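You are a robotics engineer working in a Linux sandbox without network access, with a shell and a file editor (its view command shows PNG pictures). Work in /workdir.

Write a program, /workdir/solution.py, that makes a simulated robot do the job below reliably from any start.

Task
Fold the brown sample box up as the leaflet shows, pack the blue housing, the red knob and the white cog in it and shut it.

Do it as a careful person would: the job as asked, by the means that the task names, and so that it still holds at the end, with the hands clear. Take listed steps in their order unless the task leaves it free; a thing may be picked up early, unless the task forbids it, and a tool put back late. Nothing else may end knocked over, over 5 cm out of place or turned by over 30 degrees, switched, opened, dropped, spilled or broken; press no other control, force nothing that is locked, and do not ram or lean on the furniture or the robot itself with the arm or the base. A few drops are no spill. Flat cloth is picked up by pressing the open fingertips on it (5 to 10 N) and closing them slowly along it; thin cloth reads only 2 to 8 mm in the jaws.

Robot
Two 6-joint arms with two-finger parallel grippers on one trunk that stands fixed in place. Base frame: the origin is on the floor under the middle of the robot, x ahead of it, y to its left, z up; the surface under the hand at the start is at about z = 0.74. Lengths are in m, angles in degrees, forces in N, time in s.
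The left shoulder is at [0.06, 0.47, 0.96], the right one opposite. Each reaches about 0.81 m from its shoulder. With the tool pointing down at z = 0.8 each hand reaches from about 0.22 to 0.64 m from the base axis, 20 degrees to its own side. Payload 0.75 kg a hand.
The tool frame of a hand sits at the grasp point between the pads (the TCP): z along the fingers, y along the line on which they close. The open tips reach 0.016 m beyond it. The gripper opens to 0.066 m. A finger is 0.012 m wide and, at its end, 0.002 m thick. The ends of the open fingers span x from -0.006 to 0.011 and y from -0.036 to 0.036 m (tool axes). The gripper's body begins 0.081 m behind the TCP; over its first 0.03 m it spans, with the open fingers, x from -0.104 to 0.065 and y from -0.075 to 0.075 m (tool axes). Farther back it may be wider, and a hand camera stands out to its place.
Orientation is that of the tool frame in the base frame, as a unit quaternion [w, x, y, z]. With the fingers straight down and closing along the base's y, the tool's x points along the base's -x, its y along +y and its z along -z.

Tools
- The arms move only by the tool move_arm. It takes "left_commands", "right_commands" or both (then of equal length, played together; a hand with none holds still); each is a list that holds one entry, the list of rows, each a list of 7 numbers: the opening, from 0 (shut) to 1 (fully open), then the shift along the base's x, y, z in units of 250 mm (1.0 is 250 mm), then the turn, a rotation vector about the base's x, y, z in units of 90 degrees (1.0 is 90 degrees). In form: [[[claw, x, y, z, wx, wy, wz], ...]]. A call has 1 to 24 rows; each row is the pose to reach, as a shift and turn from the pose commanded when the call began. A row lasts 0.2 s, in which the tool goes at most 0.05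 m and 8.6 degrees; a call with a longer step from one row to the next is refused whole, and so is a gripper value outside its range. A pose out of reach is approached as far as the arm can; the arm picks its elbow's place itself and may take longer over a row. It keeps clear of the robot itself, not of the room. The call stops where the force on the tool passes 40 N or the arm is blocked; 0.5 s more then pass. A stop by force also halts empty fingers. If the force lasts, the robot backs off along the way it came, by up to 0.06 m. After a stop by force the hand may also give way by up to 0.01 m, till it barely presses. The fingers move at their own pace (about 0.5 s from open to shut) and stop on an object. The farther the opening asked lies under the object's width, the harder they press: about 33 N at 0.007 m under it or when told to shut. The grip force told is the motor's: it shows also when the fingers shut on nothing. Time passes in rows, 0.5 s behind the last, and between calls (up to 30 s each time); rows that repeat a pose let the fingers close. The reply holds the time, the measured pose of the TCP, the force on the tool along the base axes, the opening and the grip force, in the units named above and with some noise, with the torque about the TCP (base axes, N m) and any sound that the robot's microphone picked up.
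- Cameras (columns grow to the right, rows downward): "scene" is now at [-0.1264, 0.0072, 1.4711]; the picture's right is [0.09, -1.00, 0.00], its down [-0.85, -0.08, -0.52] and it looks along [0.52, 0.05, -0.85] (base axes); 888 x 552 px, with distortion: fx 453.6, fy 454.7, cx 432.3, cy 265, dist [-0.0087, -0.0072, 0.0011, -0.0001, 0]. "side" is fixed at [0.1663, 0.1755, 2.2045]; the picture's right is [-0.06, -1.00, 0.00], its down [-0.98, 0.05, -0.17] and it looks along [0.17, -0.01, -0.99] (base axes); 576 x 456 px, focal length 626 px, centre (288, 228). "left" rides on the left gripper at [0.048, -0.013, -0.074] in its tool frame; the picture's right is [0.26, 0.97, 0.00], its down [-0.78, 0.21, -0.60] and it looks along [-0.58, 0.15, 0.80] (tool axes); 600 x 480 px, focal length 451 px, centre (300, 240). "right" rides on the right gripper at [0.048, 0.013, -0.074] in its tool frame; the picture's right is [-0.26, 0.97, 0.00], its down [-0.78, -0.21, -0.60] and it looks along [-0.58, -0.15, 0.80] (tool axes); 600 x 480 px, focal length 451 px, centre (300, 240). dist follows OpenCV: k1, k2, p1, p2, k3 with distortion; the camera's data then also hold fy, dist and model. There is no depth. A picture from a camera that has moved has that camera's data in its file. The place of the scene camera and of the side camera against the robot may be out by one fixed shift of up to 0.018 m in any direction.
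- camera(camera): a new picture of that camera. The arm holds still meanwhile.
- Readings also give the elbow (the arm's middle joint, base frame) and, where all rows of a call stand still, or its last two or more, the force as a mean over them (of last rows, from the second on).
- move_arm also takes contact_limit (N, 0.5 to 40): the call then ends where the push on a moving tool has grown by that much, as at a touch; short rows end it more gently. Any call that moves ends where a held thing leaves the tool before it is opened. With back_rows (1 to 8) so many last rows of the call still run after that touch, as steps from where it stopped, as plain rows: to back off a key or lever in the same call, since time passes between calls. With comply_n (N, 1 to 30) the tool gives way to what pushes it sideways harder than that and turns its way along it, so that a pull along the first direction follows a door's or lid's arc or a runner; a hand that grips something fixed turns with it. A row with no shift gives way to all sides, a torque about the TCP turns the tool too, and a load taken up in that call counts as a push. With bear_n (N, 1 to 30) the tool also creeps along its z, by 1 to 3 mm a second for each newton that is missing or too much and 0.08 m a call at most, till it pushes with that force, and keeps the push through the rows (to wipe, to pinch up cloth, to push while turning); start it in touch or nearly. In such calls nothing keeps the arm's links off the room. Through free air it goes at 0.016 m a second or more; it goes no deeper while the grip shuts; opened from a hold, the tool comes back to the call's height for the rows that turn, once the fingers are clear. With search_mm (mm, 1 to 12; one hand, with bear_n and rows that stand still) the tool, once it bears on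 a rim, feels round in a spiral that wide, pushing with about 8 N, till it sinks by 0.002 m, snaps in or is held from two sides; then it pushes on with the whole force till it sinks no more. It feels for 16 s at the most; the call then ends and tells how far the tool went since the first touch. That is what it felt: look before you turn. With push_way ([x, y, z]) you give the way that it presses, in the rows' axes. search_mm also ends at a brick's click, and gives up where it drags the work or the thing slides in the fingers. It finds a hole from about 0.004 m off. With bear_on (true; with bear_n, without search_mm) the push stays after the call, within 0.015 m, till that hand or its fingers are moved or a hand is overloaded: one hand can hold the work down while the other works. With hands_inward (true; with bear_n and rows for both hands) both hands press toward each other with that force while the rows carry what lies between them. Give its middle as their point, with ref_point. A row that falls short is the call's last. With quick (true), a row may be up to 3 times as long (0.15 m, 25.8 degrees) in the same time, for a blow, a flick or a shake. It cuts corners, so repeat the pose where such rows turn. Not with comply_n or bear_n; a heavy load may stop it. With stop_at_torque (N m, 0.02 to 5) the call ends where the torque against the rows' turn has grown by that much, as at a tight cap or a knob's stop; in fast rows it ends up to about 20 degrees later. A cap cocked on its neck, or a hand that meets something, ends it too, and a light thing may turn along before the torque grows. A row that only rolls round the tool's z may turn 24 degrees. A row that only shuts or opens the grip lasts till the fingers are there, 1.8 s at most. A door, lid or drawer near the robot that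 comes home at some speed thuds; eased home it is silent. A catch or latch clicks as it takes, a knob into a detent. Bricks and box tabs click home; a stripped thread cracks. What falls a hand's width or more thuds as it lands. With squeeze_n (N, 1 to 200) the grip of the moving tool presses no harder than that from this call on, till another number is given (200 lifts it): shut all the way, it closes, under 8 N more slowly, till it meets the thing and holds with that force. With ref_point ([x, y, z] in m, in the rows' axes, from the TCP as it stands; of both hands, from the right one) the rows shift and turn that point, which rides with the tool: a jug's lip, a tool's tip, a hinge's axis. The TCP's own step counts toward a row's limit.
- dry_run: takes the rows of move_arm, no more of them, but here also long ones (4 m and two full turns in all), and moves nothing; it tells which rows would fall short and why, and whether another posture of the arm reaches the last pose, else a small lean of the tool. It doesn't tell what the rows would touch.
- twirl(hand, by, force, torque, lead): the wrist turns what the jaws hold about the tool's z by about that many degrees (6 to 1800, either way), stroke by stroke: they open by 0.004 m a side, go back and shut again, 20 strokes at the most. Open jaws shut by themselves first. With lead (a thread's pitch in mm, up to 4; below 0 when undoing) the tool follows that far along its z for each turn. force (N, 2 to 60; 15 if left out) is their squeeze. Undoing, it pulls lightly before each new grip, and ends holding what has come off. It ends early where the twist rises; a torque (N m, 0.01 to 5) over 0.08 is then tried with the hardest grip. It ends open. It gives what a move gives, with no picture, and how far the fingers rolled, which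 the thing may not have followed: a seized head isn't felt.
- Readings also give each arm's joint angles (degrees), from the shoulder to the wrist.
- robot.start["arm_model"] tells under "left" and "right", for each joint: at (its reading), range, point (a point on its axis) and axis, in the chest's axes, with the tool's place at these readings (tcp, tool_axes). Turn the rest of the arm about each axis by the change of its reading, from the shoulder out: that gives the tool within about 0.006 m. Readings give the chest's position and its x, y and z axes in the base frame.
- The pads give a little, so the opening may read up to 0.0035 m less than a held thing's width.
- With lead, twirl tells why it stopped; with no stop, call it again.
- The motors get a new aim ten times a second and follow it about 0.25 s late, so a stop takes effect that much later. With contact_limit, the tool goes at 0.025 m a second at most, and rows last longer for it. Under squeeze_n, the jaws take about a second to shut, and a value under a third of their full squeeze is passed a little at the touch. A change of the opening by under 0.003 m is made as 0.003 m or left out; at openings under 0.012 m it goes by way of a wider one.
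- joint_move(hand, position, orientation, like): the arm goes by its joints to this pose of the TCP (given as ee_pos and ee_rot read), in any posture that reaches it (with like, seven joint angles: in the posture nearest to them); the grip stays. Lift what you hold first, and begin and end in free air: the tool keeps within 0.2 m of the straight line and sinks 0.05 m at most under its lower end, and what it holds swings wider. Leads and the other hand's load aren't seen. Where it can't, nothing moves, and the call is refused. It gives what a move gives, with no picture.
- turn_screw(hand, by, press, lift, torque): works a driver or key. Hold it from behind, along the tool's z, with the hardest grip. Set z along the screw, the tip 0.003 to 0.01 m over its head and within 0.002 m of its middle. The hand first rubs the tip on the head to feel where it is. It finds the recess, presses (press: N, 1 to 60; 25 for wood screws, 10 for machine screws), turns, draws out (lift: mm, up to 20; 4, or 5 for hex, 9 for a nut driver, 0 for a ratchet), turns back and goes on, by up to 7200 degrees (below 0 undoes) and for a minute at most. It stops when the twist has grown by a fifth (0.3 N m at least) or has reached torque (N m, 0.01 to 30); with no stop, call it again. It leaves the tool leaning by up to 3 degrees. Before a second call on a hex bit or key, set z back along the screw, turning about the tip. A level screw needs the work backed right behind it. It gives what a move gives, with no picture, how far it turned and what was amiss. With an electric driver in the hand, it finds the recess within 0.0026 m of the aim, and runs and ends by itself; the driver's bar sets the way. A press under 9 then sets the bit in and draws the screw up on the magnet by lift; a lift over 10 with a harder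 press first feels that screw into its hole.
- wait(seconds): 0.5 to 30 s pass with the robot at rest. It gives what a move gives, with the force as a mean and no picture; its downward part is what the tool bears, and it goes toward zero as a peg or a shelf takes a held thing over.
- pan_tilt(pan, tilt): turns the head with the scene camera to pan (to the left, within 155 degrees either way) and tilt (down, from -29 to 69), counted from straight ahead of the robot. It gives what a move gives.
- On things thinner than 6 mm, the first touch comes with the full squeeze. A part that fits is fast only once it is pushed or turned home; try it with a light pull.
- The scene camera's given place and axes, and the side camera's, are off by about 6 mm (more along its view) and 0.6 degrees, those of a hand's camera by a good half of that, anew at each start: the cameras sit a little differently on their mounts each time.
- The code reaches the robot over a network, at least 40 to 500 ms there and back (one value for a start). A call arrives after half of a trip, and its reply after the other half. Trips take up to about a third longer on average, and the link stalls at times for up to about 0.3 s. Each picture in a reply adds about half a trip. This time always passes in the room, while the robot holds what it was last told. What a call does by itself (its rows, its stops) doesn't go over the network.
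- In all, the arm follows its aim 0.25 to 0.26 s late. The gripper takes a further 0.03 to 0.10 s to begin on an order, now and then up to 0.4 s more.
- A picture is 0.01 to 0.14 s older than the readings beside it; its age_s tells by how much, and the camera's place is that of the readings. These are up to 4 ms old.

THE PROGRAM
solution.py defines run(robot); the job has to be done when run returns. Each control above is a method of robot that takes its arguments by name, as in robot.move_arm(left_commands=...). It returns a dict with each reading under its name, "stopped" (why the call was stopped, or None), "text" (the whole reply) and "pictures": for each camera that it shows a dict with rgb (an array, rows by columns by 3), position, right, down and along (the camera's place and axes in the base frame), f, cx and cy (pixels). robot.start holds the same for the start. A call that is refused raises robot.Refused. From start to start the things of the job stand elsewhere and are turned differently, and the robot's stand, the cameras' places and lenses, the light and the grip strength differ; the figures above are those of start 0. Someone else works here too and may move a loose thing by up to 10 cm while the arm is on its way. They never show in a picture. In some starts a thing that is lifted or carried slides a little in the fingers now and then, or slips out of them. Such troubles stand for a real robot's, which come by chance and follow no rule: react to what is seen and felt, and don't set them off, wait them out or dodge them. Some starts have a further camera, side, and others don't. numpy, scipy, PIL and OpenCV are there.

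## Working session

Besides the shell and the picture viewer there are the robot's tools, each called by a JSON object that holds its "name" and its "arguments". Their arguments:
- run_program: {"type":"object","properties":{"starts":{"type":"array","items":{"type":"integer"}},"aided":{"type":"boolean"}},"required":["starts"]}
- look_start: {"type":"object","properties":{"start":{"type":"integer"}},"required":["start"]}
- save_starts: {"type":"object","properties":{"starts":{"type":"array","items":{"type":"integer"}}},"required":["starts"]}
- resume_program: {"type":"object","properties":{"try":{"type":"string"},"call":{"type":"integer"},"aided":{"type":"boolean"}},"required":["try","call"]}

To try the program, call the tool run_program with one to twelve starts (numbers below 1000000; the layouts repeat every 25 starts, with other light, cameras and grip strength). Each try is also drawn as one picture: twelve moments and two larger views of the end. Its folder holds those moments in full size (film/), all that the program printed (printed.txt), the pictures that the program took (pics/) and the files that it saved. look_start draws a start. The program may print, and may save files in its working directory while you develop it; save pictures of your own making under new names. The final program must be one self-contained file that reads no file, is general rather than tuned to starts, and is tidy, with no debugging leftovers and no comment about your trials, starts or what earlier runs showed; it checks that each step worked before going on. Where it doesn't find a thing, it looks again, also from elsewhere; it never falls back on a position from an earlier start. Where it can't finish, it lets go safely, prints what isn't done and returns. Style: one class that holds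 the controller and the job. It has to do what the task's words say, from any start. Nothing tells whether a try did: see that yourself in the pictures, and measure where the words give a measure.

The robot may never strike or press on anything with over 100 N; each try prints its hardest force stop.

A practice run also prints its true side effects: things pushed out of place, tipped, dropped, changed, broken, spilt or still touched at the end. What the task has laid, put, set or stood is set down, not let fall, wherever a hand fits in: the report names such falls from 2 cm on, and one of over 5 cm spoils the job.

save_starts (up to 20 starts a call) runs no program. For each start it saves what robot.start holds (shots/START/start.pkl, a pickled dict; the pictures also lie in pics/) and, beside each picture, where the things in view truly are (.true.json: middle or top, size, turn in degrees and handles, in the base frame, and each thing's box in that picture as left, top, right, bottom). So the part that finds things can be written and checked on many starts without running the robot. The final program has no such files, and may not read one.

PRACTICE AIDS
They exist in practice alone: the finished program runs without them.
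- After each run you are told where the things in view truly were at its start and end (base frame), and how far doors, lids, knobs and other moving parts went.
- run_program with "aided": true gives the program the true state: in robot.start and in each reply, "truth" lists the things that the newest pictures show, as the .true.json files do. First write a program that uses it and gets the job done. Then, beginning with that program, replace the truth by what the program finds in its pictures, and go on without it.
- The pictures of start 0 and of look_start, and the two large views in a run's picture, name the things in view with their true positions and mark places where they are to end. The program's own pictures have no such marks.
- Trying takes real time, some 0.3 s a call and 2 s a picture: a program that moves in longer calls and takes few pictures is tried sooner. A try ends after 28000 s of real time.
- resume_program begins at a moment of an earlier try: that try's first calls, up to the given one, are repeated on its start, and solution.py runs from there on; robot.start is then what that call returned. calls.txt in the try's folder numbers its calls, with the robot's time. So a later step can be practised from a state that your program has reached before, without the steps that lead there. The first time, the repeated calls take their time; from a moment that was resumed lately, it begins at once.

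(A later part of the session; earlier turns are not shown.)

```bash
cd /workdir; ls; wc -l src/*.py; cat src/a_head.py
```

```text
build.py
dev
last.sh
pics
runs
shots
solution.py
src
src_v2_pinch
src_v3_shut
src_v4
start0
v
  288 src/a_head.py
  316 src/b_image.py
  208 src/c_motion.py
  132 src/d_see.py
   92 src/dev.py
  550 src/e_skill.py
  180 src/f_job.py
 1766 total
"""Folds the sample box, packs the housing, the knob and the cog, and shuts the lid."""
import re
from functools import partial
from itertools import product
from types import SimpleNamespace

import cv2
import numpy as np
from scipy.ndimage import map_coordinates
from scipy.spatial.transform import Rotation

HANDS = ('left', 'right')
OTHER = {'left': 'right', 'right': 'left'}
RAD, MM = np.pi / 180, 0.001
UP, NONE = np.array([0, 0, 1.0]), np.zeros(3)
TABLE = 0.74
CARD = 0.003
OPEN = 0.066
TIP = 0.016
DECK = (0.17, 0.83)
STATIONS = {'flat': (0.38, -0.04, 0.11), 'near side': (0.41, -0.04, 0.165), 'far side': (0.355, -0.04, 0.11),
            'front': (0.36, 0, 0.11), 'wings': (0.39, -0.14, 0.148), 'lid': (0.38, -0.03, 0.11)}


def discs(*levels):
    """Points round a turned part, from (diameter, height over its middle) in mm."""
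    angles = np.arange(16) * np.pi / 8
    return np.array([(d / 2 * np.cos(a), d / 2 * np.sin(a), z) for d, z in levels for a in angles]) * MM


ITEMS = {'housing': SimpleNamespace(width=0.044, radius=0.04, grip=0.004, place=(0, 32),
                                    shape=np.array(list(product((-33, 33), (-22, 22), (-10, 10)))) * MM),
         'knob': SimpleNamespace(width=0.032, radius=0.021, grip=0.007, place=(42, -27),
                                 shape=discs((40, -10), (40, -6), (30, 10))),
         'cog': SimpleNamespace(width=0.041, radius=0.021, grip=0.002, place=(-42, -27),
                                shape=discs((41, -10), (41, 0), (16, 10)))}


# ---------------------------------------------------------------- geometry

def unit(v):
    return np.asarray(v, float) / np.linalg.norm(v)


def wrap(a):
    return (a + np.pi) % (2 * np.pi) - np.pi


def rot(v):
    return cv2.Rodrigues(np.asarray(v, float))[0]


def rotvec(R):
    return Rotation.from_matrix(R).as_rotvec()


def rot_z(a):
    c, s = np.cos(a), np.sin(a)
    return np.array([[c, -s, 0], [s, c, 0], [0, 0, 1]])


def rot_y(a):
    c, s = np.cos(a), np.sin(a)
    return np.array([[c, 0, s], [0, 1, 0], [-s, 0, c]])


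def frame(z, y):
    """Tool axes with the fingers along z, closing as nearly along y as can be."""
    z = unit(z)
    y = unit(y - z * (y @ z))
    return np.column_stack([np.cross(y, z), y, z])


def aim(heading, lean, roll=0):
    """Tool axes that point down, leaning towards a heading (all in degrees)."""
    return rot_z(heading * RAD) @ rot_y(np.pi - lean * RAD) @ rot_z(roll * RAD)


def across(out, axis, side, lean, tilt):
    """Tool axes with the jaws across a crease, leaning along it and tilted about it."""
    return rot(axis * tilt * RAD) @ frame(axis * np.tan(lean * RAD) - UP, out * side)


def tip_at(point, R, y=0.0):
    """The TCP that puts the lowest corner of the fingertip at tool y on a point."""
    x = np.interp(R[2, 0], [-0.05, 0.05], [0.0063, -0.0042])
    return point - R @ np.array([x, y, TIP])


def between(stages, parts):
    stages = np.array(stages, float)
    return [a + (b - a) * i / parts for a, b in zip(stages, stages[1:]) for i in range(parts)] + [stages[-1]]


def over(x):
    return np.maximum(x, 0) ** 2


# ---------------------------------------------------------------- the arms

UPPER, FORE, HAND, BEND = 0.30594, 0.3, 0.2, np.arctan2(0.06, 0.3)
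STIFFNESS = np.array([80, 265, 250, 72, 140, 10.4])
MOST_GIVE = 0.068
STICTION = np.array([0.07, 0.32, 0.22, 0.17, 0.22, 0.18]) * RAD
DRAG = np.array([0, 0.78, 0.81, 0, 0, 0]) * RAD
SAG = np.array([0, 1.64, 1.78, 8.3, 4.7, 0]) * RAD
BODY = np.array([(x, y, -92, 14) for x in (-13, 13) for y in range(-63, 64, 21)]
                + [(54, 13, -80, 13), (-85, 0, -120, 32), (-45, 0, -115, 20)]
                + [(0, 0, -130, 30), (0, 0, -165, 30), (0, 0, -200, 36)]) * MM
FINGER = np.array([(1, 2, 9, 6), (2, 5, -5, 8), (3, 9, -25, 12), (6, 12, -48, 15), (14, 13, -68, 20)]) * MM


def forward(arm, q, jacobian=False):
    H = rot_z(q[0])
    F = H @ rot_y(q[1] + q[2])
    G = F @ rot_z(q[3])
    R = G @ rot_y(q[4]) @ rot_z(q[5])
    elbow = arm.shoulder + UPPER * H @ rot_y(q[1] + BEND)[:, 2]
    wrist = elbow + FORE * F[:, 2]
    p = wrist + HAND * R[:, 2]
    if not jacobian:
        return p, R
    axes = np.array([UP, H[:, 1], H[:, 1], F[:, 2], G[:, 1], R[:, 2]])
    points = np.array([arm.shoulder, arm.shoulder, elbow, wrist, wrist, wrist])
    return np.vstack([np.cross(axes, p - points).T, axes.T])


def inverse(arm, p, R):
    w = p - HAND * R[:, 2] - arm.shoulder
    span = min(np.linalg.norm(w), UPPER + FORE - 1e-4)
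    b = np.arccos((span ** 2 - UPPER ** 2 - FORE ** 2) / (2 * UPPER * FORE))
    q0 = np.arctan2(w[1], w[0])
    q1 = np.arctan2(np.hypot(*w[:2]), w[2]) - np.arctan2(FORE * np.sin(b), UPPER + FORE * np.cos(b)) - BEND
    M = (rot_z(q0) @ rot_y(q1 + b + BEND)).T @ R
    return np.array([q0, q1, b + BEND, np.arctan2(M[1, 2], M[0, 2]), np.arccos(np.clip(M[2, 2], -1, 1)),
                     np.arctan2(M[2, 1], -M[2, 0])])


def strain(arm, p, R):
    """How awkward a pose is for an arm: under 1 is comfortable, over 3 is out of the question."""
    q = inverse(arm, p, R) / RAD
    span = np.linalg.norm(p - HAND * R[:, 2] - arm.shoulder)
    excess = [(span - 0.53) / 0.035, (0.24 - span) / 0.04, (q[1] - 52) / 9, (abs(q[3]) - 110) / 30,
              (32 - q[4]) / 10, (q[4] - 108) / 9, (abs(q[5]) - 135) / 20, (abs(q[5]) - 158) / 4]
    return over(np.array(excess)).sum() + abs(q[5]) / 900


def hand_balls(arm, p, R, width):
    """Balls (x, y, z, radius) that cover a hand and its forearm; the first four are its fingertips."""
    fingers = np.stack([FINGER + [0, width / 2, 0, 0]] * 2, 1) * [[1, 1, 1, 1], [1, -1, 1, 1]]
    balls = np.vstack([fingers.reshape(-1, 4), BODY * [1, arm.sign, 1, 1]])
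    balls[:, :3] = balls[:, :3] @ R.T + p
    q = inverse(arm, p, R)
    back = -(rot_z(q[0]) @ rot_y(q[1] + q[2]))[:, 2]
    wrist = p - HAND * R[:, 2]
    return np.vstack([balls, [[*(wrist + back * d), r] for d, r in ((.05, .04), (.1, .04), (.16, .03), (.22, .03))]])


def ball_gap(a, b):
    if not len(b):
        return np.full(len(a), 1.0)
    return (np.linalg.norm(a[:, None, :3] - b[None, :, :3], axis=2) - a[:, None, 3] - b[None, :, 3]).min(1)


# ---------------------------------------------------------------- the blank

def rectangle(u0, u1, v0, v1):
    return [(u0, v0), (u1, v0), (u1, v1), (u0, v1)]


def blank_panels():
    """name: (parent, outline, a point of the crease, its axis), flat, in mm; v runs towards the lid."""
    panels = {
        'base': (None, rectangle(-91.5, 91.5, -81.6, 81.6), None, None),
        'front wall': ('base', rectangle(-91.5, 91.5, -134.8, -81.6), (0, -81.6), (-1, 0)),
        'wall top': ('front wall', rectangle(-89, 89, -141.6, -134.8), (0, -134.8), (-1, 0)),
        'inner wall': ('wall top', [(85.5, -191), (88.5, -141.6), (-88.5, -141.6), (-85.5, -191)], (0, -141.6), (-1, 0)),
        'back wall': ('base', rectangle(-90, 90, 81.6, 134.5), (0, 81.6), (1, 0)),
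        'lid': ('back wall', rectangle(-87, 87, 134.5, 287.5), (0, 134.5), (1, 0)),
        'lid flap': ('lid', [(82, 287.5), (70, 331), (-70, 331), (-82, 287.5)], (0, 287.5), (1, 0))}
    ear = [(93, 78.2), (143, 78.2), (143, 118), (133, 137), (93, 137)]
    wing = [(87, 139), (98, 143), (110, 153), (122, 170), (132, 189), (132, 262), (87, 279)]
    for name, s in (('left ', -1), ('right ', 1)):
        def mirrored(outline, t=1):
            return [(u * s, v * t) for u, v in outline][::s * t]
        panels[name + 'side'] = ('base', mirrored(rectangle(91.5, 144.5, -78.2, 78.2)), (91.5 * s, 0), (0, -s))
        panels[name + 'front ear'] = (name + 'side', mirrored(ear, -1), (0, -78.2), (-1, 0))
        panels[name + 'back ear'] = (name + 'side', mirrored(ear), (0, 78.2), (1, 0))
        panels[name + 'lid wing'] = ('lid', mirrored(wing), (87 * s, 0), (0, -s))
    return panels


def edge_lines(outline):
    """Outward normals and offsets of a convex outline, padded to seven."""
    d = np.roll(outline, -1, 0) - outline
    normals = np.c_[d[:, 1], -d[:, 0]] / np.linalg.norm(d, axis=1)[:, None]
    return np.resize(np.c_[normals, (outline * normals).sum(1)], (7, 3))


PANELS = blank_panels()
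NAMES = list(PANELS)
INDEX = {name: i for i, name in enumerate(NAMES)}
OUTLINES = [np.array(PANELS[name][1]) * MM for name in NAMES]
LINES = np.array([edge_lines(outline) for outline in OUTLINES])
FRONT = ('front wall', 'wall top', 'inner wall')
SIDES, WINGS = ('left side', 'right side'), ('left lid wing', 'right lid wing')
EARS = ('left front ear', 'right front ear', 'left back ear', 'right back ear')
LOCKED = dict(zip(FRONT + SIDES + EARS[:2], (90, 82, 98, 89.5, 89.5, 90, 90)))
SIDE = SimpleNamespace(length=53, spots=(0, -20, 20, -40, 40, -60, 60), hold=('base', range(-50, 51, 20), range(-60, 61, 20)))
WING = SimpleNamespace(length=45, spots=(230, 245, 215, 200), hold=('lid', range(-50, 51, 20), range(150, 271, 20)))
FLAPS = {'left side': SIDE, 'right side': SIDE, 'left lid wing': WING, 'right lid wing': WING,
         'inner wall': SimpleNamespace(length=49.4, spots=(0, 15, -15), hold=('base', (-15, 0, 15), (-20, 10, 35, 55))),
         'lid flap': SimpleNamespace(length=43.5, spots=(0, 25, -25, 45, -45),
                                     hold=('lid', (-45, -25, 0, 25, 45), (150, 170, 190, 210)))}
MIDDLE, GYRATION, PLANE = 0.061j, 0.165, np.array([1, 1j, 0])
POSE, ANGLES, SHAPE = slice(0, 3), slice(3, 17), slice(0, 17)
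JOINTS = {'left': slice(17, 23), 'right': slice(23, 29)}
HEAD = slice(29, 35)


def slot(name):
    """Where the state holds the angle of a panel's crease."""
    return 2 + INDEX[name]


def bent(x, angles):
    """A copy of the state with some creases at other angles (degrees)."""
    x = x.copy()
    for name, angle in angles.items():
        x[slot(name)] = angle * RAD
    return x


def set_angle(peak):
    """The angle to which a crease springs back from a fold (degrees)."""
    return max(0.65 * (min(peak, 150) - 12), 0)


def panel_frames(x):
    """For each panel the turn and the shift that take its flat coordinates to the base frame."""
    turns, shifts = [rot_z(x[2])], [np.array([x[0], x[1], TABLE + CARD / 2])]
    for name in NAMES[1:]:
        parent, _, point, axis = PANELS[name]
        R, t = turns[INDEX[parent]], shifts[INDEX[parent]]
        fold, c = rot(np.array([*axis, 0]) * x[slot(name)]), np.array([*point, 0]) * MM
        turns.append(R @ fold)
        shifts.append(t + R @ (c - fold @ c))
    return np.array(turns), np.array(shifts)


def on_panel(x, name, u, v, z=0.0):
    """Where a point of a panel (flat coordinates, mm) is."""
    turns, shifts = panel_frames(x)
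    return turns[INDEX[name]] @ np.array([u, v, z]) * MM + shifts[INDEX[name]]


def crease(x, name, along):
    """A point of a panel's crease, the way from there to its edge, its outer normal and the crease's axis."""
    _, _, point, axis = PANELS[name]
    turns, shifts = panel_frames(x)
    R, axis = turns[INDEX[name]], np.array([*axis, 0.0])
    c = (np.array([*point, 0]) + np.abs(axis) * along) * MM
    return R @ c + shifts[INDEX[name]], R @ np.cross(UP, axis), -R[:, 2], R @ axis


def placed(pose, point):
    """Where points of the flat blank lie on the table; both are complex numbers."""
    return pose[..., 0] + 1j * pose[..., 1] + point * np.exp(1j * pose[..., 2])


def pushed(pose, point, way, length):
    """The pose of the flat blank after a finger has shifted a point of it so far by pushing one way."""
    lever = point - MIDDLE
    spin = (np.conj(lever) * way).imag / GYRATION ** 2
    time = length / np.abs(way + 1j * spin * lever)
    centre = placed(pose, MIDDLE * (1 - np.exp(1j * spin * time)) + way * time * np.exp(0.5j * spin * time))
    return np.stack([centre.real, centre.imag, pose[..., 2] + spin * time], -1)


def flat_depth(xy):
    """How far points (panels x points x 2) lie outside each panel's outline."""
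    return (np.einsum('pnk,pek->pne', xy, LINES[:, :, :2]) - LINES[:, None, :, 2]).max(2)


def card_gap(frames, balls):
    local = np.einsum('pnj,pjk->pnk', balls[None, :, :3] - frames[1][:, None], frames[0])
    distance = np.hypot(np.maximum(flat_depth(local[..., :2]), 0), local[..., 2])
    return distance.min(0) - CARD / 2 - balls[:, 3]
```

```bash
cd /workdir; cat src/c_motion.py; cat src/d_see.py
```

```text
# ---------------------------------------------------------------- the job

class BoxPacker:
    """Drives both arms, keeps an estimate of the box and of the arms' errors, and does the job."""

    def __init__(self, robot):
        self.robot = robot
        self.arms = {hand: SimpleNamespace(sign=sign, shoulder=np.array([0.06, -0.47 * sign, 0.96]), bias=np.zeros(6),
                                           way=np.zeros(6), push=NONE, at=NONE, parked=False, lost=True)
                     for hand, sign in zip(HANDS, (-1, 1))}
        self.x = np.zeros(35)
        self.x[0] = 0.4
        self.spread = np.diag(np.r_[[1e-4] * 17, [0.01, 0.015, 0.015, 0.03, 0.03, 0.05] * 2,
                                    0.012, 0.012, 0.014, 0.01, 0.01, 0.01] ** 2)
        self.items, self.expected, self.prised, self.held = {}, {}, dict.fromkeys(FLAPS, 0), None
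        self.leaflet = np.array([0.55, 0, TABLE]), np.array([-1.0, 0, 0]), 0.6
        self.table = SimpleNamespace(front=0.26, right=-0.6, left=0.6)
        self.clicked = False
        self.read(robot.start)
        for hand, arm in self.arms.items():
            picture = robot.start['pictures'].get(hand) or self.picture(hand)
            p, R = arm.read
            arm.mount = ((np.array(picture['position']) - p) @ R, R.T @ camera_axes(picture))
            arm.opening = min(arm.width, OPEN)
            self.adopt(hand)

    # ------------------------------------------------------------ moving

    def read(self, reply):
        for hand, arm in self.arms.items():
            w, *xyz = reply[hand + '_ee_rot']
            arm.read = np.array(reply[hand + '_ee_pos']), Rotation.from_quat([*xyz, w]).as_matrix()
            arm.q = inverse(arm, *arm.read)
            arm.width = reply[hand + '_gripper_width']
            arm.force = np.array(reply[hand + '_force'])  # dev
        self.clicked |= bool(re.search(r'heard:.*click', reply.get('text', '')))
        return reply

    def picture(self, camera):
        picture = dict(self.robot.camera(camera=camera)['pictures'][camera], camera=camera)
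        return picture if camera in HANDS else dict(picture, rgb=balanced(picture['rgb']))

    def pose(self, hand):
        """Where the tool truly is, as far as is known."""
        arm = self.arms[hand]
        return forward(arm, arm.q + self.x[JOINTS[hand]])

    def adopt(self, hand):
        """Takes the measured pose as the commanded one, as the robot does after a stop."""
        arm = self.arms[hand]
        arm.sent, arm.aim, arm.push, arm.lost = arm.read, arm.q.copy(), NONE, True
        arm.p, arm.R = self.pose(hand)

    def command(self, hand, p, R, push):
        """The pose to send so that the soft arm, with its friction and sag, gets to p, R and pushes so."""
        arm = self.arms[hand]
        q = inverse(arm, p, R) - self.x[JOINTS[hand]]
        arm.way = np.clip(arm.way + (q - arm.aim) / (0.1 * RAD), -1, 1)
        arm.aim = q
        jacobian = forward(arm, q, True)
        upper, fore = UPPER * np.sin(q[1] + BEND), FORE * np.sin(q[1] + q[2])
        load = np.array([0, 2 * upper + fore, fore, 0, 0, 0]) + 0.06 * jacobian[3:].T @ np.cross(UP, R[:, 2])
        give = jacobian.T @ np.r_[push, np.cross(R @ arm.at, push)] / STIFFNESS
        give /= max(np.linalg.norm(jacobian[:3] @ give) / MOST_GIVE, 1)
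        return forward(arm, q + arm.bias + (STICTION + DRAG * np.abs(load)) * arm.way - SAG * load + give)

    def move(self, hand, waypoints, step=0.035, turn=7, hold=0, loose=True, **options):
        """Runs a hand through waypoints (TCP, axes, opening, push); what is None or left out stays as it is."""
        arm = self.arms[hand]
        arm.parked = False
        rows = [(*arm.sent, arm.opening)]
        for waypoint in waypoints:
            p0, R0, w0, f0 = start = arm.p, arm.R, arm.opening, arm.push
            p1, R1, w1, f1 = [old if new is None else new for old, new in zip(start, (*waypoint, None, None, None))]
            swing = rotvec(R1 @ R0.T)
            count = int(max(np.linalg.norm(p1 - p0) / step, np.linalg.norm(swing) / RAD / turn) - 1e-6) + 1
            for t in np.arange(1, count + 1) / count:
                p, R = self.command(hand, p0 + (p1 - p0) * t, rot(swing * t) @ R0, f0 + (f1 - f0) * t)
                last_p, last_R, _ = rows[-1]
                change = rotvec(R @ last_R.T)
                parts = int(max(np.linalg.norm(p - last_p) / 0.049, np.linalg.norm(change) / RAD / 8.5)) + 1
                rows += [(last_p + (p - last_p) * s, rot(change * s) @ last_R, w0 + (w1 - w0) * t)
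                         for s in np.arange(1, parts + 1) / parts]
            arm.p, arm.R, arm.opening, arm.push = p1, R1, w1, f1
        rows = rows[1:] + [rows[-1]] * hold
        while rows:
            part, rows = rows[:24], rows[24:]
            commands = [[float(np.clip(w / OPEN, 0, 1)), *((p - arm.sent[0]) / 0.25).tolist(),
                         *(rotvec(R @ arm.sent[1].T) / (np.pi / 2)).tolist()] for p, R, w in part]
            reply = self.read(self.robot.move_arm(**{hand + '_commands': [commands]}, **options))
            arm.sent, stop = part[-1][:2], reply['stopped'] or ''
            if loose and 'left the tool' in stop:
                row = re.search(r'row (\d+)', stop)
                done = int(np.clip(int(row[1]), 1, len(part))) if row else len(part)
                arm.sent, rows = part[done - 1][:2], part[done:] + rows
                for each in OTHER[hand], hand:
                    self.anchor(each)
            elif stop or 'out of reach' in reply['text']:
                for each in HANDS:
                    self.adopt(each)
                arm.opening = arm.width
                raise RuntimeError(f"the {hand} hand was stopped: {stop or 'out of reach'}")

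    def go(self, hand, p=None, R=None, opening=None, push=None, **options):
        self.move(hand, [(p, R, opening, push)], **options)

    def rise(self, hand, height, **options):
        self.go(hand, self.arms[hand].p + UP * height, push=NONE, **options)

    def settle(self, hand):
        """Learns what is left of the arm's resting error in free air and takes it out."""
        arm = self.arms[hand]
        for _ in range(2):
            if np.linalg.norm(self.pose(hand)[0] - arm.p) < MM:
                break
            error = arm.aim - arm.q
            off = np.abs(error) > 0.08 * RAD
            arm.bias += error * off * (np.abs(arm.way) > 0.99)
            arm.way[off] = np.sign(error[off])
            self.go(hand, hold=1)

    def anchor(self, hand):
        """Sends the commanded pose as an absolute one, since a stop makes the robot forget it."""
        arm = self.arms[hand]
        p, R = arm.sent
        x, y, z, w = Rotation.from_matrix(R).as_quat()
        q = inverse(arm, p, R) / RAD * [arm.sign, 1, 1, arm.sign, 1, arm.sign]
        self.read(self.robot.joint_move(hand=hand, position=p.tolist(), orientation=[w, x, y, z],
                                        like=[q[0], q[1], 0, *q[2:]]))
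        arm.lost = False

    def feel_floor(self, hand):
        """Presses lightly down and tells how much higher than thought the hand comes to rest."""
        self.go(hand, push=-UP * 6, hold=1)
        return self.pose(hand)[0][2] - self.arms[hand].p[2]

    # ------------------------------------------------------------ choosing poses

    def balls(self, hand, keys=None):
        """The room a hand takes up now, or over some key poses."""
        arm = self.arms[hand]
        return np.vstack([hand_balls(arm, *key[:3]) for key in keys or [(arm.p, arm.R, arm.opening)]])

    def room(self, balls, others=()):
        """The free room round each ball: to the table, the deck, the leaflet, what stands aside, items and other balls."""
        centre, radius = balls[:, :3], balls[:, 3]
        deck = np.hypot(np.maximum(centre[:, 0] - 0.17, 0), np.maximum(centre[:, 2] - 0.83, 0)) - 0.014
        foot, facing, half = self.leaflet
        leaflet = np.hypot(np.maximum((centre - foot) @ (facing + 0.35 * UP) / 1.06, 0),
                           np.maximum(np.abs((centre - foot) @ np.cross(UP, facing)) - half, 0))
        aside = np.minimum(centre[:, 1] - self.table.right, self.table.left - centre[:, 1]) + 0.04
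        aside = np.hypot(np.maximum(aside, 0), np.maximum(centre[:, 2] - 0.95, 0))
        items = np.array([[*item.centre, item.radius] for item in self.items.values()])
        return np.minimum.reduce([centre[:, 2] - TABLE - radius, deck - radius, leaflet - radius, aside - radius,
                                  ball_gap(balls, items), ball_gap(balls, others) - 0.012])

    def clearance(self, balls, others=()):
        return min(self.room(balls, others).min(), card_gap(panel_frames(self.x), balls).min())

    def choose(self, keys, dislike, others=(), touching=0.016, limit=np.inf, **choices):
        """The best mix of choices, by its dislike and by reach and clearance at its key poses."""
        options = [SimpleNamespace(**dict(zip(choices, mix))) for mix in product(*choices.values())]
        best, least = None, limit
        for option in sorted(options, key=dislike):
            arm, worst = self.arms[option.hand], 0
            if dislike(option) >= least:
                break
            for p, R, width, x in keys(option):
                balls = hand_balls(arm, p, R, width)[4:]
                card = card_gap(panel_frames(x), balls)
                gaps = np.array([self.room(balls, others).min(), card[6:].min(), card[:6].min() + touching])
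                worst = max(worst, strain(arm, p, R) + over((0.012 - gaps) / 0.009).sum())
                if dislike(option) + worst >= least:
                    break
            else:
                best, least = option, dislike(option) + worst
                best.cost = least
        return best

    def travel(self, hand, p, R, opening):
        """Takes a free hand to a pose by its joints, over whatever is in the way."""
        arm, others = self.arms[hand], self.balls(OTHER[hand])
        routes = []
        for leave, arrive in sorted(product((0, 0.04, 0.09, 0.15, 0.22), repeat=2), key=sum):
            q0, q1 = inverse(arm, arm.p + UP * leave, arm.R), inverse(arm, p + UP * arrive, R)
            count = int((np.abs(q1 - q0) / RAD / [4, 5, 6, 8, 8, 8]).max()) + 1
            route = [(*forward(arm, q0 + (q1 - q0) * t), arm.opening + (opening - arm.opening) * t)
                     for t in np.linspace(0, 1, count + 1)]
            gap = min(self.clearance(hand_balls(arm, *key), others) for key in route)
            routes.append((gap, route))
            if gap > 0.02:
                break
        route = max(routes, key=lambda entry: entry[0])[1]
        self.move(hand, [(*key, NONE) for key in route] + [(p, R)], step=0.045, turn=8.4, hold=1, squeeze_n=200)
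        if arm.lost:
            self.anchor(hand)

    def park(self, hand):
        arm = self.arms[hand]
        if not arm.parked:
            self.travel(hand, np.array([0.31, -0.45 * arm.sign, 0.99]), aim(5 * arm.sign, 0), arm.opening)
            arm.parked = True

    def heading(self, hand, p):
        d = p - self.arms[hand].shoulder
        return np.arctan2(d[1], d[0]) / RAD

    # ------------------------------------------------------------ seeing

    def loosen(self, part, by):
        i = np.arange(len(self.x))[part]
        self.spread[i, i] += np.square(by)

    def assume(self, angles, doubt):
        """Takes some creases to be at given angles, within a doubt (all in degrees)."""
        self.x = bent(self.x, angles)
        for k in map(slot, angles):
            self.spread[k] = self.spread[:, k] = 0
            self.spread[k, k] = (doubt * RAD) ** 2

    def angle(self, *names):
        return sum(self.x[slot(name)] for name in names) / RAD

    def viewpoint(self, picture, x=None):
        """Where the camera of a new picture truly is, and its axes."""
        x, arm = self.x if x is None else x, self.arms.get(picture['camera'])
        if arm is None:
            axes = camera_axes(picture)
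            return np.array(picture['position']) + x[HEAD][:3], axes @ rot(x[HEAD][3:])
        p, R = forward(arm, arm.q + x[JOINTS[picture['camera']]])
        return p + R @ arm.mount[0], R @ arm.mount[1]

    def hidden(self, picture):
        """The part of a picture that the hands may cover."""
        camera, (eye, axes) = picture['camera'], self.viewpoint(picture)
        mask = np.zeros(picture['rgb'].shape[:2], np.uint8)
        for hand, arm in self.arms.items():
            if hand == camera:
                mask |= finger_mask(picture, arm.mount, arm.width)
                continue
            balls = self.balls(hand)
            depths = (balls[:, :3] - eye) @ axes[:, 2]
            for pixel, radius, depth in zip(project(picture, eye, axes, balls[:, :3]), balls[:, 3], depths):
                if depth > 0.04 and np.abs(pixel).max() < 3000:
                    cv2.circle(mask, pixel.astype(int).tolist(), int(picture['f'] * (radius + 0.012) / depth), 1, -1)
        return mask

    def look(self, picture, reaches=(40, 28, 20, 12, 8, 5, 4, 3), tolerance=0.2):
        """Fits box and camera to the card's edges in a picture; tells whether the picture bears the fit out."""
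        camera, tint, mask = picture['camera'], tints(picture['rgb']), self.hidden(picture)
        if camera in HANDS:
            self.loosen(JOINTS[camera], np.array([0.15, 0.2, 0.2, 0.3, 0.3, 0.3]) * RAD)
        x, information = self.x.copy(), np.linalg.inv(self.spread)
        free = [k for k in np.r_[SHAPE, JOINTS.get(camera, HEAD)] if self.spread[k, k] > 1e-7]
        for reach in reaches:
            points, found, normals, seen = match_edges(picture, tint, mask, *self.viewpoint(picture, x), x, reach)

            def residuals(x):
                pixels = project(picture, *self.viewpoint(picture, x), on_edges(panel_frames(x), points))
                return ((pixels - found) * normals).sum(1)[seen]

            x, total, _ = robust_fit(residuals, x, self.x, information, max(2 if camera in HANDS else 1, reach / 4), free)
        self.wrong = mismatch(picture, tint, mask, *self.viewpoint(picture, x), x)  # dev
        if mismatch(picture, tint, mask, *self.viewpoint(picture, x), x) > tolerance:
            return False
        self.x, self.spread = x, np.linalg.inv(total)
        for hand, arm in self.arms.items():
            arm.p, arm.R = forward(arm, arm.aim + x[JOINTS[hand]])
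        return True

    def sight_box(self, picture, turns):
        """Finds the box in a picture, and how far the creases that were worked on are bent now."""
        view, before = top_view(picture, *self.viewpoint(picture)), (self.x.copy(), self.spread.copy())
        shapes = [self.x, bent(self.x, {name: span[1] for name, span in self.expected.items()})]
        self.x = max(shapes + [best_pose(view, x, turns) for x in shapes], key=lambda x: agreement(view, x)).copy()
        for reaches in (8, 6, 4, 3), (3, 2, 2, 1.5):
            self.spread = before[1].copy()
            self.loosen(POSE, [0.1, 0.1, 0.2])
            self.assume({name: self.angle(name) for name in self.expected}, 5)
            found = self.look(picture, reaches)
            if reaches[0] > 3:
                self.x = best_bend(view, self.x, self.expected)
        if not found:
            self.x, self.spread = before
        return found

    def sight_item(self, name, picture):
        known = self.items.get(name)
        item = find_item(name, picture, *self.viewpoint(picture), known and known.centre)
        if item:
            self.items[name] = item
        return item

    def views(self):
        """Pictures of the table: from the head with the arms out of the way, then from the hands."""
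        for hand in HANDS:
            self.park(hand)
        yield self.picture('scene')
        for hand, arm in self.arms.items():
            for x, y in (0.24, 0.15), (0.36, 0.3), (0.24, 0.36):
                p = np.array([x, -y * arm.sign, 1.02])
                self.travel(hand, p, aim(self.heading(hand, p), 0), OPEN)
                yield self.picture(hand)
            self.park(hand)
        yield self.picture('scene')

    def survey(self, turns=range(-45, 46, 3)):
        """Finds the box anew, and those items that are in view."""
        for picture in self.views():
            if self.sight_box(picture, turns) or self.sight_box(picture, range(0, 360, 3)):
                self.expected = {}
                for name in ITEMS:
                    self.sight_item(name, picture)
                self.note('survey')
                return picture
        raise RuntimeError('the box is not to be found')

    def search(self, name):
        if not any(self.sight_item(name, picture) for picture in self.views()):
            raise RuntimeError(f'the {name} is not to be found')

    def map_table(self, picture):
        view = top_view(picture, *self.viewpoint(picture))
        self.table, self.leaflet = find_table(view), find_leaflet(view) or self.leaflet

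    def calibrate(self, hand):
        arm = self.arms[hand]

        def keys(o):
            p = on_panel(self.x, 'base', 0, o.v, 90)
            return [(p, aim(self.heading(hand, p), o.lean), OPEN, self.x)]

        o = self.choose(keys, lambda o: abs(o.v - 50) / 300 + o.lean / 30, hand=[hand], v=(-60, 0, 60, 120, 200),
                        lean=(0, 10, 20, 30))
        self.travel(hand, *keys(o)[0][:3])
        picture = self.picture(hand)
        arm.mount = fit_mount(picture, arm.mount, arm.width) or arm.mount
        return self.look(picture, (70, 55, 40, 28, 20, 12, 8, 5, 4, 3))
```

```bash
cd /workdir; sed -n 1,300p src/e_skill.py
```

```text
    # ------------------------------------------------------------ skills

    def approach(self, hand, p, R, opening, height=0.04):
        """Hovers over a pose and corrects arm and box by the hand's camera."""
        self.travel(hand, p + UP * height, R, opening)
        self.settle(hand)
        self.loosen(POSE, [0.002, 0.002, 0.01])
        if not self.look(self.picture(hand)):
            raise RuntimeError('the box is not as it was seen')

    def holding(self, o):
        point = on_panel(self.x, o.panel, o.u, o.v, 1.5)
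        R = aim(self.heading(o.hand, point) + o.turn, o.lean, o.roll)
        return tip_at(point, R), R

    def plan_hold(self, hand, work, spots, limit=np.inf):
        """The best way for a hand to pin the box at one of some spots while the other goes through key poses."""
        def keys(o):
            o.panel, o.u, o.v, _ = spots[o.spot]
            p, R = self.holding(o)
            return [(p, R, 0, key[3]) for key in work] + [(p + UP * 0.04, R, 0, self.x)]

        return self.choose(keys, lambda o: spots[o.spot][3] + abs(o.turn) / 200 + abs(o.lean - 25) / 100
                           + abs(o.roll) / 400 + 9 * (o.lean * abs(o.roll) > 2400),
                           self.balls(OTHER[hand], work), 0.004, limit, hand=[hand], spot=range(len(spots)),
                           turn=(0, 20, -20, 40, -40, 60, -60), lean=(15, 25, 35, 45), roll=(0, 45, -45, 90, -90))

    def plan(self, keys, dislike, spots, **choices):
        """The best way for one hand to do some work, and for the other to pin the box meanwhile."""
        ways = [self.choose(keys, dislike, hand=[hand], side=[side], **choices) for hand in HANDS for side in (1, -1)]
        best, least = None, np.inf
        for o in sorted(ways, key=lambda o: o.cost):
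            hold = o.cost < least - 0.3 and self.plan_hold(OTHER[o.hand], keys(o), spots(o), least - o.cost)
            if hold:
                best, least = (o, hold), o.cost + hold.cost
        return best

    def spots(self, panel, us, vs, near):
        """Places to pin a panel at, each with a dislike that grows with its distance from a point of the blank."""
        return [(panel, u, v, np.hypot(u - near[0], v - near[1]) / 125) for u in us for v in vs]

    def hold_down(self, o, force=14):
        """Pins the box to the table with shut fingers."""
        hand = o.hand
        self.park(OTHER[hand])
        self.approach(hand, *self.holding(o), 0)
        p, R = self.holding(o)
        self.go(hand, p + UP * 0.008, R, step=0.02, hold=1)
        self.settle(hand)
        self.arms[hand].at = np.array([0, 0, TIP])
        self.move(hand, [(p,), (None, None, None, -UP * force)], step=0.005, hold=1)
        self.arms[hand].way[:] = 0
        self.go(hand)

    def let_go(self, hand):
        self.move(hand, [(None, None, None, NONE), (self.arms[hand].p + UP * 0.05,)], step=0.02)

    def at_edge(self, o, name, shape, tilt, back=0.0, deep=1.0):
        """The pose and the push with which one open finger bears on a flap's edge or, past upright, on its face."""
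        x = bent(self.x, shape)
        c, way, normal, axis = crease(x, name, o.along)
        out = np.cross(UP, axis)
        slope = (np.arctan2(way[2], way @ out) / RAD + 90) % 360 - 90
        R, down = across(out, axis, o.side, o.lean, tilt), -rot(axis * tilt * RAD) @ UP
        edge = c + way * FLAPS[name].length * MM + normal * CARD / 2
        depth = np.interp(slope - tilt, [36, 58, 72, 90, 150], [0.006, 0.014, 0.02, 0.02, 0.014]) * deep
        if slope <= 90 + tilt:
            point = edge + down * min(depth, (edge[2] - TABLE) / -down[2])
            push = np.cross(axis, down) * -np.interp(slope - tilt, [35, 60, 90], [10, 6, 3])
        else:
            point, push = edge - way * depth, -normal * np.interp(slope, [90, 155], [3, 9])
        if back:
            point = point + out * (back + max((edge - point) @ out, 0))
        return tip_at(point + UP * o.floor, R, o.side * OPEN / 2), R, OPEN, push, x

    def plan_edge(self, name, pose, shapes, force, **choices):
        flap = FLAPS[name]
        edges = {along: crease(bent(self.x, {name: 0}), name, along) for along in flap.spots}
        overhang = {along: (c + way * flap.length * MM)[0] < self.table.front + 0.01 for along, (c, way, *_) in edges.items()}

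        def keys(o):
            return [(p, R, w, x) for p, R, w, _, x in (pose(o, shape) for shape in shapes[::-3] + shapes[:1])]

        def dislike(o):
            return (abs(abs(o.lean) - 10) / 40 + flap.spots.index(o.along) / 20 + 6 * overhang[o.along]
                    + sum(values.index(getattr(o, key)) / 4 for key, values in choices.items()))

        def spots(o):
            (panel, us, vs), axis = flap.hold, np.abs(PANELS[name][3])
            return [(panel, u, v, np.linalg.norm((np.array([u, v]) - PANELS[name][2]) * axis[::-1]) / 200
                     + ((axis @ [u, v] - o.along) * force / 550) ** 2) for u in us for v in vs]

        return self.plan(keys, dislike, spots, along=flap.spots, floor=[0.0],
                         lean=(0, 8, -8, 15, -15, 25, -25, 35, -35), **choices)

    def reach_edge(self, name, pose, shapes, force, **choices):
        """Pins the box with one hand and brings a finger of the other to a flap's edge."""
        o, hold = self.plan_edge(name, pose, shapes, force, **choices)
        hand, arm = o.hand, self.arms[o.hand]
        self.hold_down(hold, 20 if force > 10 else 17)
        self.approach(hand, *pose(o, shapes[0], 0.01)[:3])
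        p, R = pose(o, shapes[0], 0.01)[:2]
        self.go(hand, p + UP * 0.007, R, step=0.02, hold=1)
        self.settle(hand)
        arm.at = np.array([0, o.side * OPEN / 2, TIP])
        self.go(hand, p, step=0.005)
        if p[2] - tip_at(NONE, R, o.side * OPEN / 2)[2] < TABLE + 0.002:
            o.floor = self.feel_floor(hand)
        return o

    def prise(self, name, shapes, force):
        """Bends a flat flap off the table: a finger presses so hard on its edge that friction lifts it."""
        def pose(o, shape, back=0.0):
            return self.at_edge(o, name, shape, o.ramp, back, 0)

        o = self.reach_edge(name, pose, shapes, force, ramp=(-12, -7))
        hand, inward = o.hand, np.cross(crease(self.x, name, 0)[3], UP)
        self.expected = {crease: (0, angle * 0.4, angle + 6) for crease, angle in shapes[-1].items()}
        self.prised[name] += 1
        self.go(OTHER[hand], push=-UP * 20 - inward * force / 3)
        self.move(hand, [(*pose(o, shapes[0])[:3], inward * 3 - UP * 4), (None, None, None, inward * force - UP * 3)],
                  step=0.004, hold=1)
        self.move(hand, [(*pose(o, shape)[:3], inward * force + UP) for shape in shapes], hold=1)
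        self.note('prised')
        self.move(hand, [(None, None, None, NONE), pose(o, shapes[-1], 0.012)[:3]])
        self.withdraw(hand)

    def sweep(self, name, shapes, dwell, strength=1.0, ramps=(-14, -7), tilts=(0,)):
        """Carries a raised flap's edge through some shapes with one finger."""
        def pose(o, shape, back=0.0, force=strength):
            tilt = np.interp(sum(shape.values()), [28, 70], [o.ramp, o.tilt])
            p, R, width, push, x = self.at_edge(o, name, shape, tilt, back)
            return p, R, width, push * force, x

        o = self.reach_edge(name, pose, shapes, 7, ramp=ramps, tilt=tilts)
        self.expected = {crease: (0, max(set_angle(angle), self.angle(crease)), max(angle * 0.8, 45))
                         for crease, angle in shapes[-1].items()}
        if FLAPS[name] is SIDE:
            self.expected.update({ear: (-13, -13, -13) for ear in EARS if PANELS[ear][0] == name and self.angle(ear) < 5})
        self.go(o.hand, *pose(o, shapes[0], force=0)[:4], step=0.004)
        self.move(o.hand, [pose(o, shape)[:4] for shape in shapes], hold=1)
        self.dwell(dwell)
        back = [shape for shape in shapes[::-1] if sum(shape.values()) > 0.45 * sum(shapes[-1].values())]
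        self.move(o.hand, [pose(o, shape, force=0)[:4] for shape in back] + [pose(o, back[-1], 0.012, 0)[:4]])
        self.withdraw(o.hand)

    def withdraw(self, hand):
        self.rise(hand, 0.06)
        self.park(hand)
        self.let_go(OTHER[hand])

    def dwell(self, seconds):
        """Keeps a fold pressed, so that its crease sets."""
        while seconds > 0:
            self.read(self.robot.wait(seconds=float(np.clip(seconds, 0.5, 30))))
            seconds -= 30

    def path(self, names, *stages):
        """Shapes that lead from the present angles of some creases through stages, in small steps."""
        stages, shapes = np.array([[self.angle(name) for name in names], *stages], float), []
        for a, b in zip(stages, stages[1:]):
            shapes += list(np.linspace(a, b, int(np.abs(b - a).sum() / 7) + 2)[bool(shapes):])
        return [dict(zip(names, shape)) for shape in shapes]

    def fold_ear(self, name, goal=148, dwell=6):
        """Takes an ear by its faces and turns it about its crease."""
        side = PANELS[name][0]
        start, *shapes = self.path([name], [max(self.angle(name), 15)], [goal])
        shapes = [shape for shape in shapes if shape[name] > 14]

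        def pose(o, shape):
            x = bent(self.x, {**shape, side: np.interp(shape[name], [20, 80], [self.angle(side), 92])})
            c, way, normal, _ = crease(x, name, -110 if 'left' in name else 110)
            slant = np.tan(o.lean * RAD)
            R = frame(-crease(x, side, 0)[1] - way * slant, normal * o.side)
            return c + way * (0.042 - 0.017 * slant) - R[:, 2] * TIP, R, 0.004, x

        def keys(o):
            return [pose(o, shape) for shape in shapes[::-3] + shapes[:1]]

        spots = self.spots('base', (-40, 0, 40), np.array([0, 30, 60, 108]) * -np.sign(PANELS[name][2][1]), (0, 0))
        o, hold = self.plan(keys, lambda o: abs(o.lean) / 40, lambda o: spots, lean=(0, 10, -10, 20, -20, 30))
        hand = o.hand
        self.hold_down(hold, 15)
        self.approach(hand, pose(o, start)[0], pose(o, shapes[0])[1], 0.044, 0.06)
        self.go(hand, pose(o, start)[0], step=0.02, hold=1)
        self.settle(hand)
        self.go(hand, *pose(o, shapes[0])[:2], 0.012, step=0.006)
        self.go(hand, opening=0, hold=4, squeeze_n=25)
        self.note('clamped')
        self.expected = {name: (-20, 85, 100)}
        self.move(hand, [pose(o, shape)[:2] for shape in shapes[1:]], hold=1)
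        self.dwell(dwell)
        self.move(hand, [pose(o, shape)[:2] for shape in shapes[::-1] if shape[name] > 84])
        self.go(hand, opening=0.024, hold=2)
        self.withdraw(hand)

    def raise_front(self):
        _, top, inner = [self.angle(name) for name in FRONT]
        shapes = self.path(FRONT, (15, top + 5, inner + 5), (92, top + 7, inner + 7))
        self.sweep('inner wall', shapes, 4, 0.4, (-45, -35), (-45, -35, -25))

    def roll_front(self):
        """With one finger behind the front wall and one on the inner wall, rolls the wall over and clicks it home."""
        wall, top = self.angle('front wall'), self.angle('wall top', 'inner wall')
        stages = between([(wall - 8, top - 5, 40, -58), (62, max(top, 40), 42, -58), (68, max(top, 70), 42, -52),
                          (70, max(top, 92), 42, -38), (80, 100, 42, -26), (90, 110, 42, -10), (90, 135, 41, 5),
                          (90, 152, 41, 12)], 2)
        pinches = (90, 162, 41, 8), (90, 172, 40, 2), (90, 180, 39, -3), (90, 180, 41, 3), (90, 180, 43, 8)

        def pose(o, stage):
            wall, top, radius, tilt = stage
            x = bent(self.x, dict(zip(FRONT, (wall, min(top * 0.65, 90), top - min(top * 0.65, 90)))))
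            c, way, normal, axis = crease(x, 'inner wall', o.along)
            tip, R = c + way * radius * MM + normal * CARD / 2, across(np.cross(UP, axis), axis, o.side, o.lean, tilt)
            c, way, normal, _ = crease(x, 'front wall', o.along)
            corner, closing = c + way * 0.053 + normal * CARD / 2 - tip, R[:, 1] * o.side
            width = min(max(corner @ closing, corner @ normal / max(closing @ normal, 0.1)), OPEN)
            return tip_at(tip, R, -o.side * width / 2), R, width, x

        def keys(o):
            return [pose(o, stage) for stage in stages[::3]]

        o, hold = self.plan(keys, lambda o: abs(o.along) / 100 + abs(o.lean) / 30,
                            lambda o: self.spots('base', (-30, 0, 30), (10, 35, 55), (0, 10)), along=(0, 15, -15),
                            lean=(0, 10, -10, 20, -20))
        hand = o.hand
        self.hold_down(hold)
        p, R, width, _ = pose(o, stages[0])
        self.approach(hand, p - R[:, 2] * 0.03, R, width, 0)
        self.go(hand, *pose(o, stages[0])[:3], step=0.02, hold=1)
        self.settle(hand)
        self.expected, self.clicked = dict(zip(FRONT, ((40, 80, 90), (0, 56, 90), (0, 35, 100)))), False
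        self.move(hand, [(*pose(o, stage)[:3], -UP * np.interp(stage[1], [100, 130], [0, 3])) for stage in stages],
                  step=0.008, turn=5, hold=1)
        self.note('roll')
        for stage in pinches:
            self.go(hand, *pose(o, stage)[:2], 0, NONE, turn=3, hold=3, squeeze_n=200)
            self.note('pinch')
            if self.clicked and stage[1] == 180:
                self.expected = {}
                self.assume(LOCKED, 0.01)
                break
        self.go(hand, opening=0.03, hold=3)
        self.withdraw(hand)

    def leaflet_gap(self, pose):
        """How far the box would be from the leaflet's foot in some poses."""
        foot, facing, half = self.leaflet
        rim = on_edges(panel_frames(np.r_[NONE, self.x[ANGLES]]))[::4] @ PLANE
        rim = (placed(pose[..., None, :], rim) - foot @ PLANE) / (facing @ PLANE)
        return np.where(np.abs(rim.imag) < half, rim.real, 1).min(-1)

    def on_way(self, goal, share):
        """The box's pose part way to a goal, kept off the leaflet."""
        pose = self.x[POSE] + np.r_[goal[:2] - self.x[:2], wrap(goal[2] - self.x[2])] * share
        return pose + self.leaflet[1] * max(0.012 - self.leaflet_gap(pose), 0) * min(share * 5, 1)

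    def plan_nudge(self, goal):
        """The push on the flat blank's edge that brings it nearest to a goal."""
        outside = np.insert(on_edges(panel_frames(self.x), EDGE_POINTS + EDGE_NORMALS * 0.02), 3, 0.016, axis=1)
        free = np.flatnonzero(card_gap(panel_frames(self.x), outside) > 0)[::9]
        points, ways, lengths = map(np.array, zip(*[
            (EDGE_POINTS[i] @ PLANE, -EDGE_NORMALS[i] @ PLANE * np.exp(1j * slant * RAD), length)
            for i in free for slant in (0, 15, -15) for length in (0.04, 0.085)]))

        after = pushed(self.x[POSE], points, ways, lengths)
        finger = np.minimum(placed(self.x[POSE], points - ways * 0.015).real, placed(after, points).real)
        off = np.c_[after[:, :2] - goal[:2], wrap(after[:, 2] - goal[2])] / [0.04, 0.04, 0.4]
        misses = (np.linalg.norm(off, axis=1) + 50 * (finger < self.table.front + 0.015)
                  + over((min(0.02, self.leaflet_gap(self.x[POSE])) - self.leaflet_gap(after)) / 0.006))

        def keys(o):
            o.point, o.way, o.length = points[o.push], ways[o.push], lengths[o.push]
            return [(*self.nudging(o, share), 0, self.x) for share in (-0.015 / o.length, 1)]

        return self.choose(keys, lambda o: misses[o.push] + o.lean / 100, touching=0.1, hand=HANDS,
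                           push=range(len(points)), lean=(0, 15, 30), roll=(90, -90))

    def nudging(self, o, share):
        """The pose of the shut fingers part way through a push."""
        spot = placed(pushed(self.x[POSE], o.point, o.way, o.length * share), o.point - o.way * 0.003)
        point = np.array([spot.real, spot.imag, TABLE])
        R = aim(self.heading(o.hand, point), o.lean, o.roll)
        return point - R[:, 2] * TIP, R

    def nudge(self, o):
        """Slides the flat blank over the table with the fingertips at its edge."""
        hand, shares = o.hand, np.linspace(-0.015 / o.length, 1, 8)
        self.park(OTHER[hand])
        self.approach(hand, *self.nudging(o, shares[0]), 0)
        p, R = self.nudging(o, shares[0])
        self.go(hand, p + UP * 0.007, R, step=0.02, hold=1)
        self.settle(hand)
        self.go(hand, p, step=0.005)
        floor = self.feel_floor(hand)
        self.move(hand, [(p + UP * floor, R, 0, -UP * 4) for p, R in (self.nudging(o, share) for share in shares)],
                  step=0.008, hold=1)
        self.note('nudged')
```

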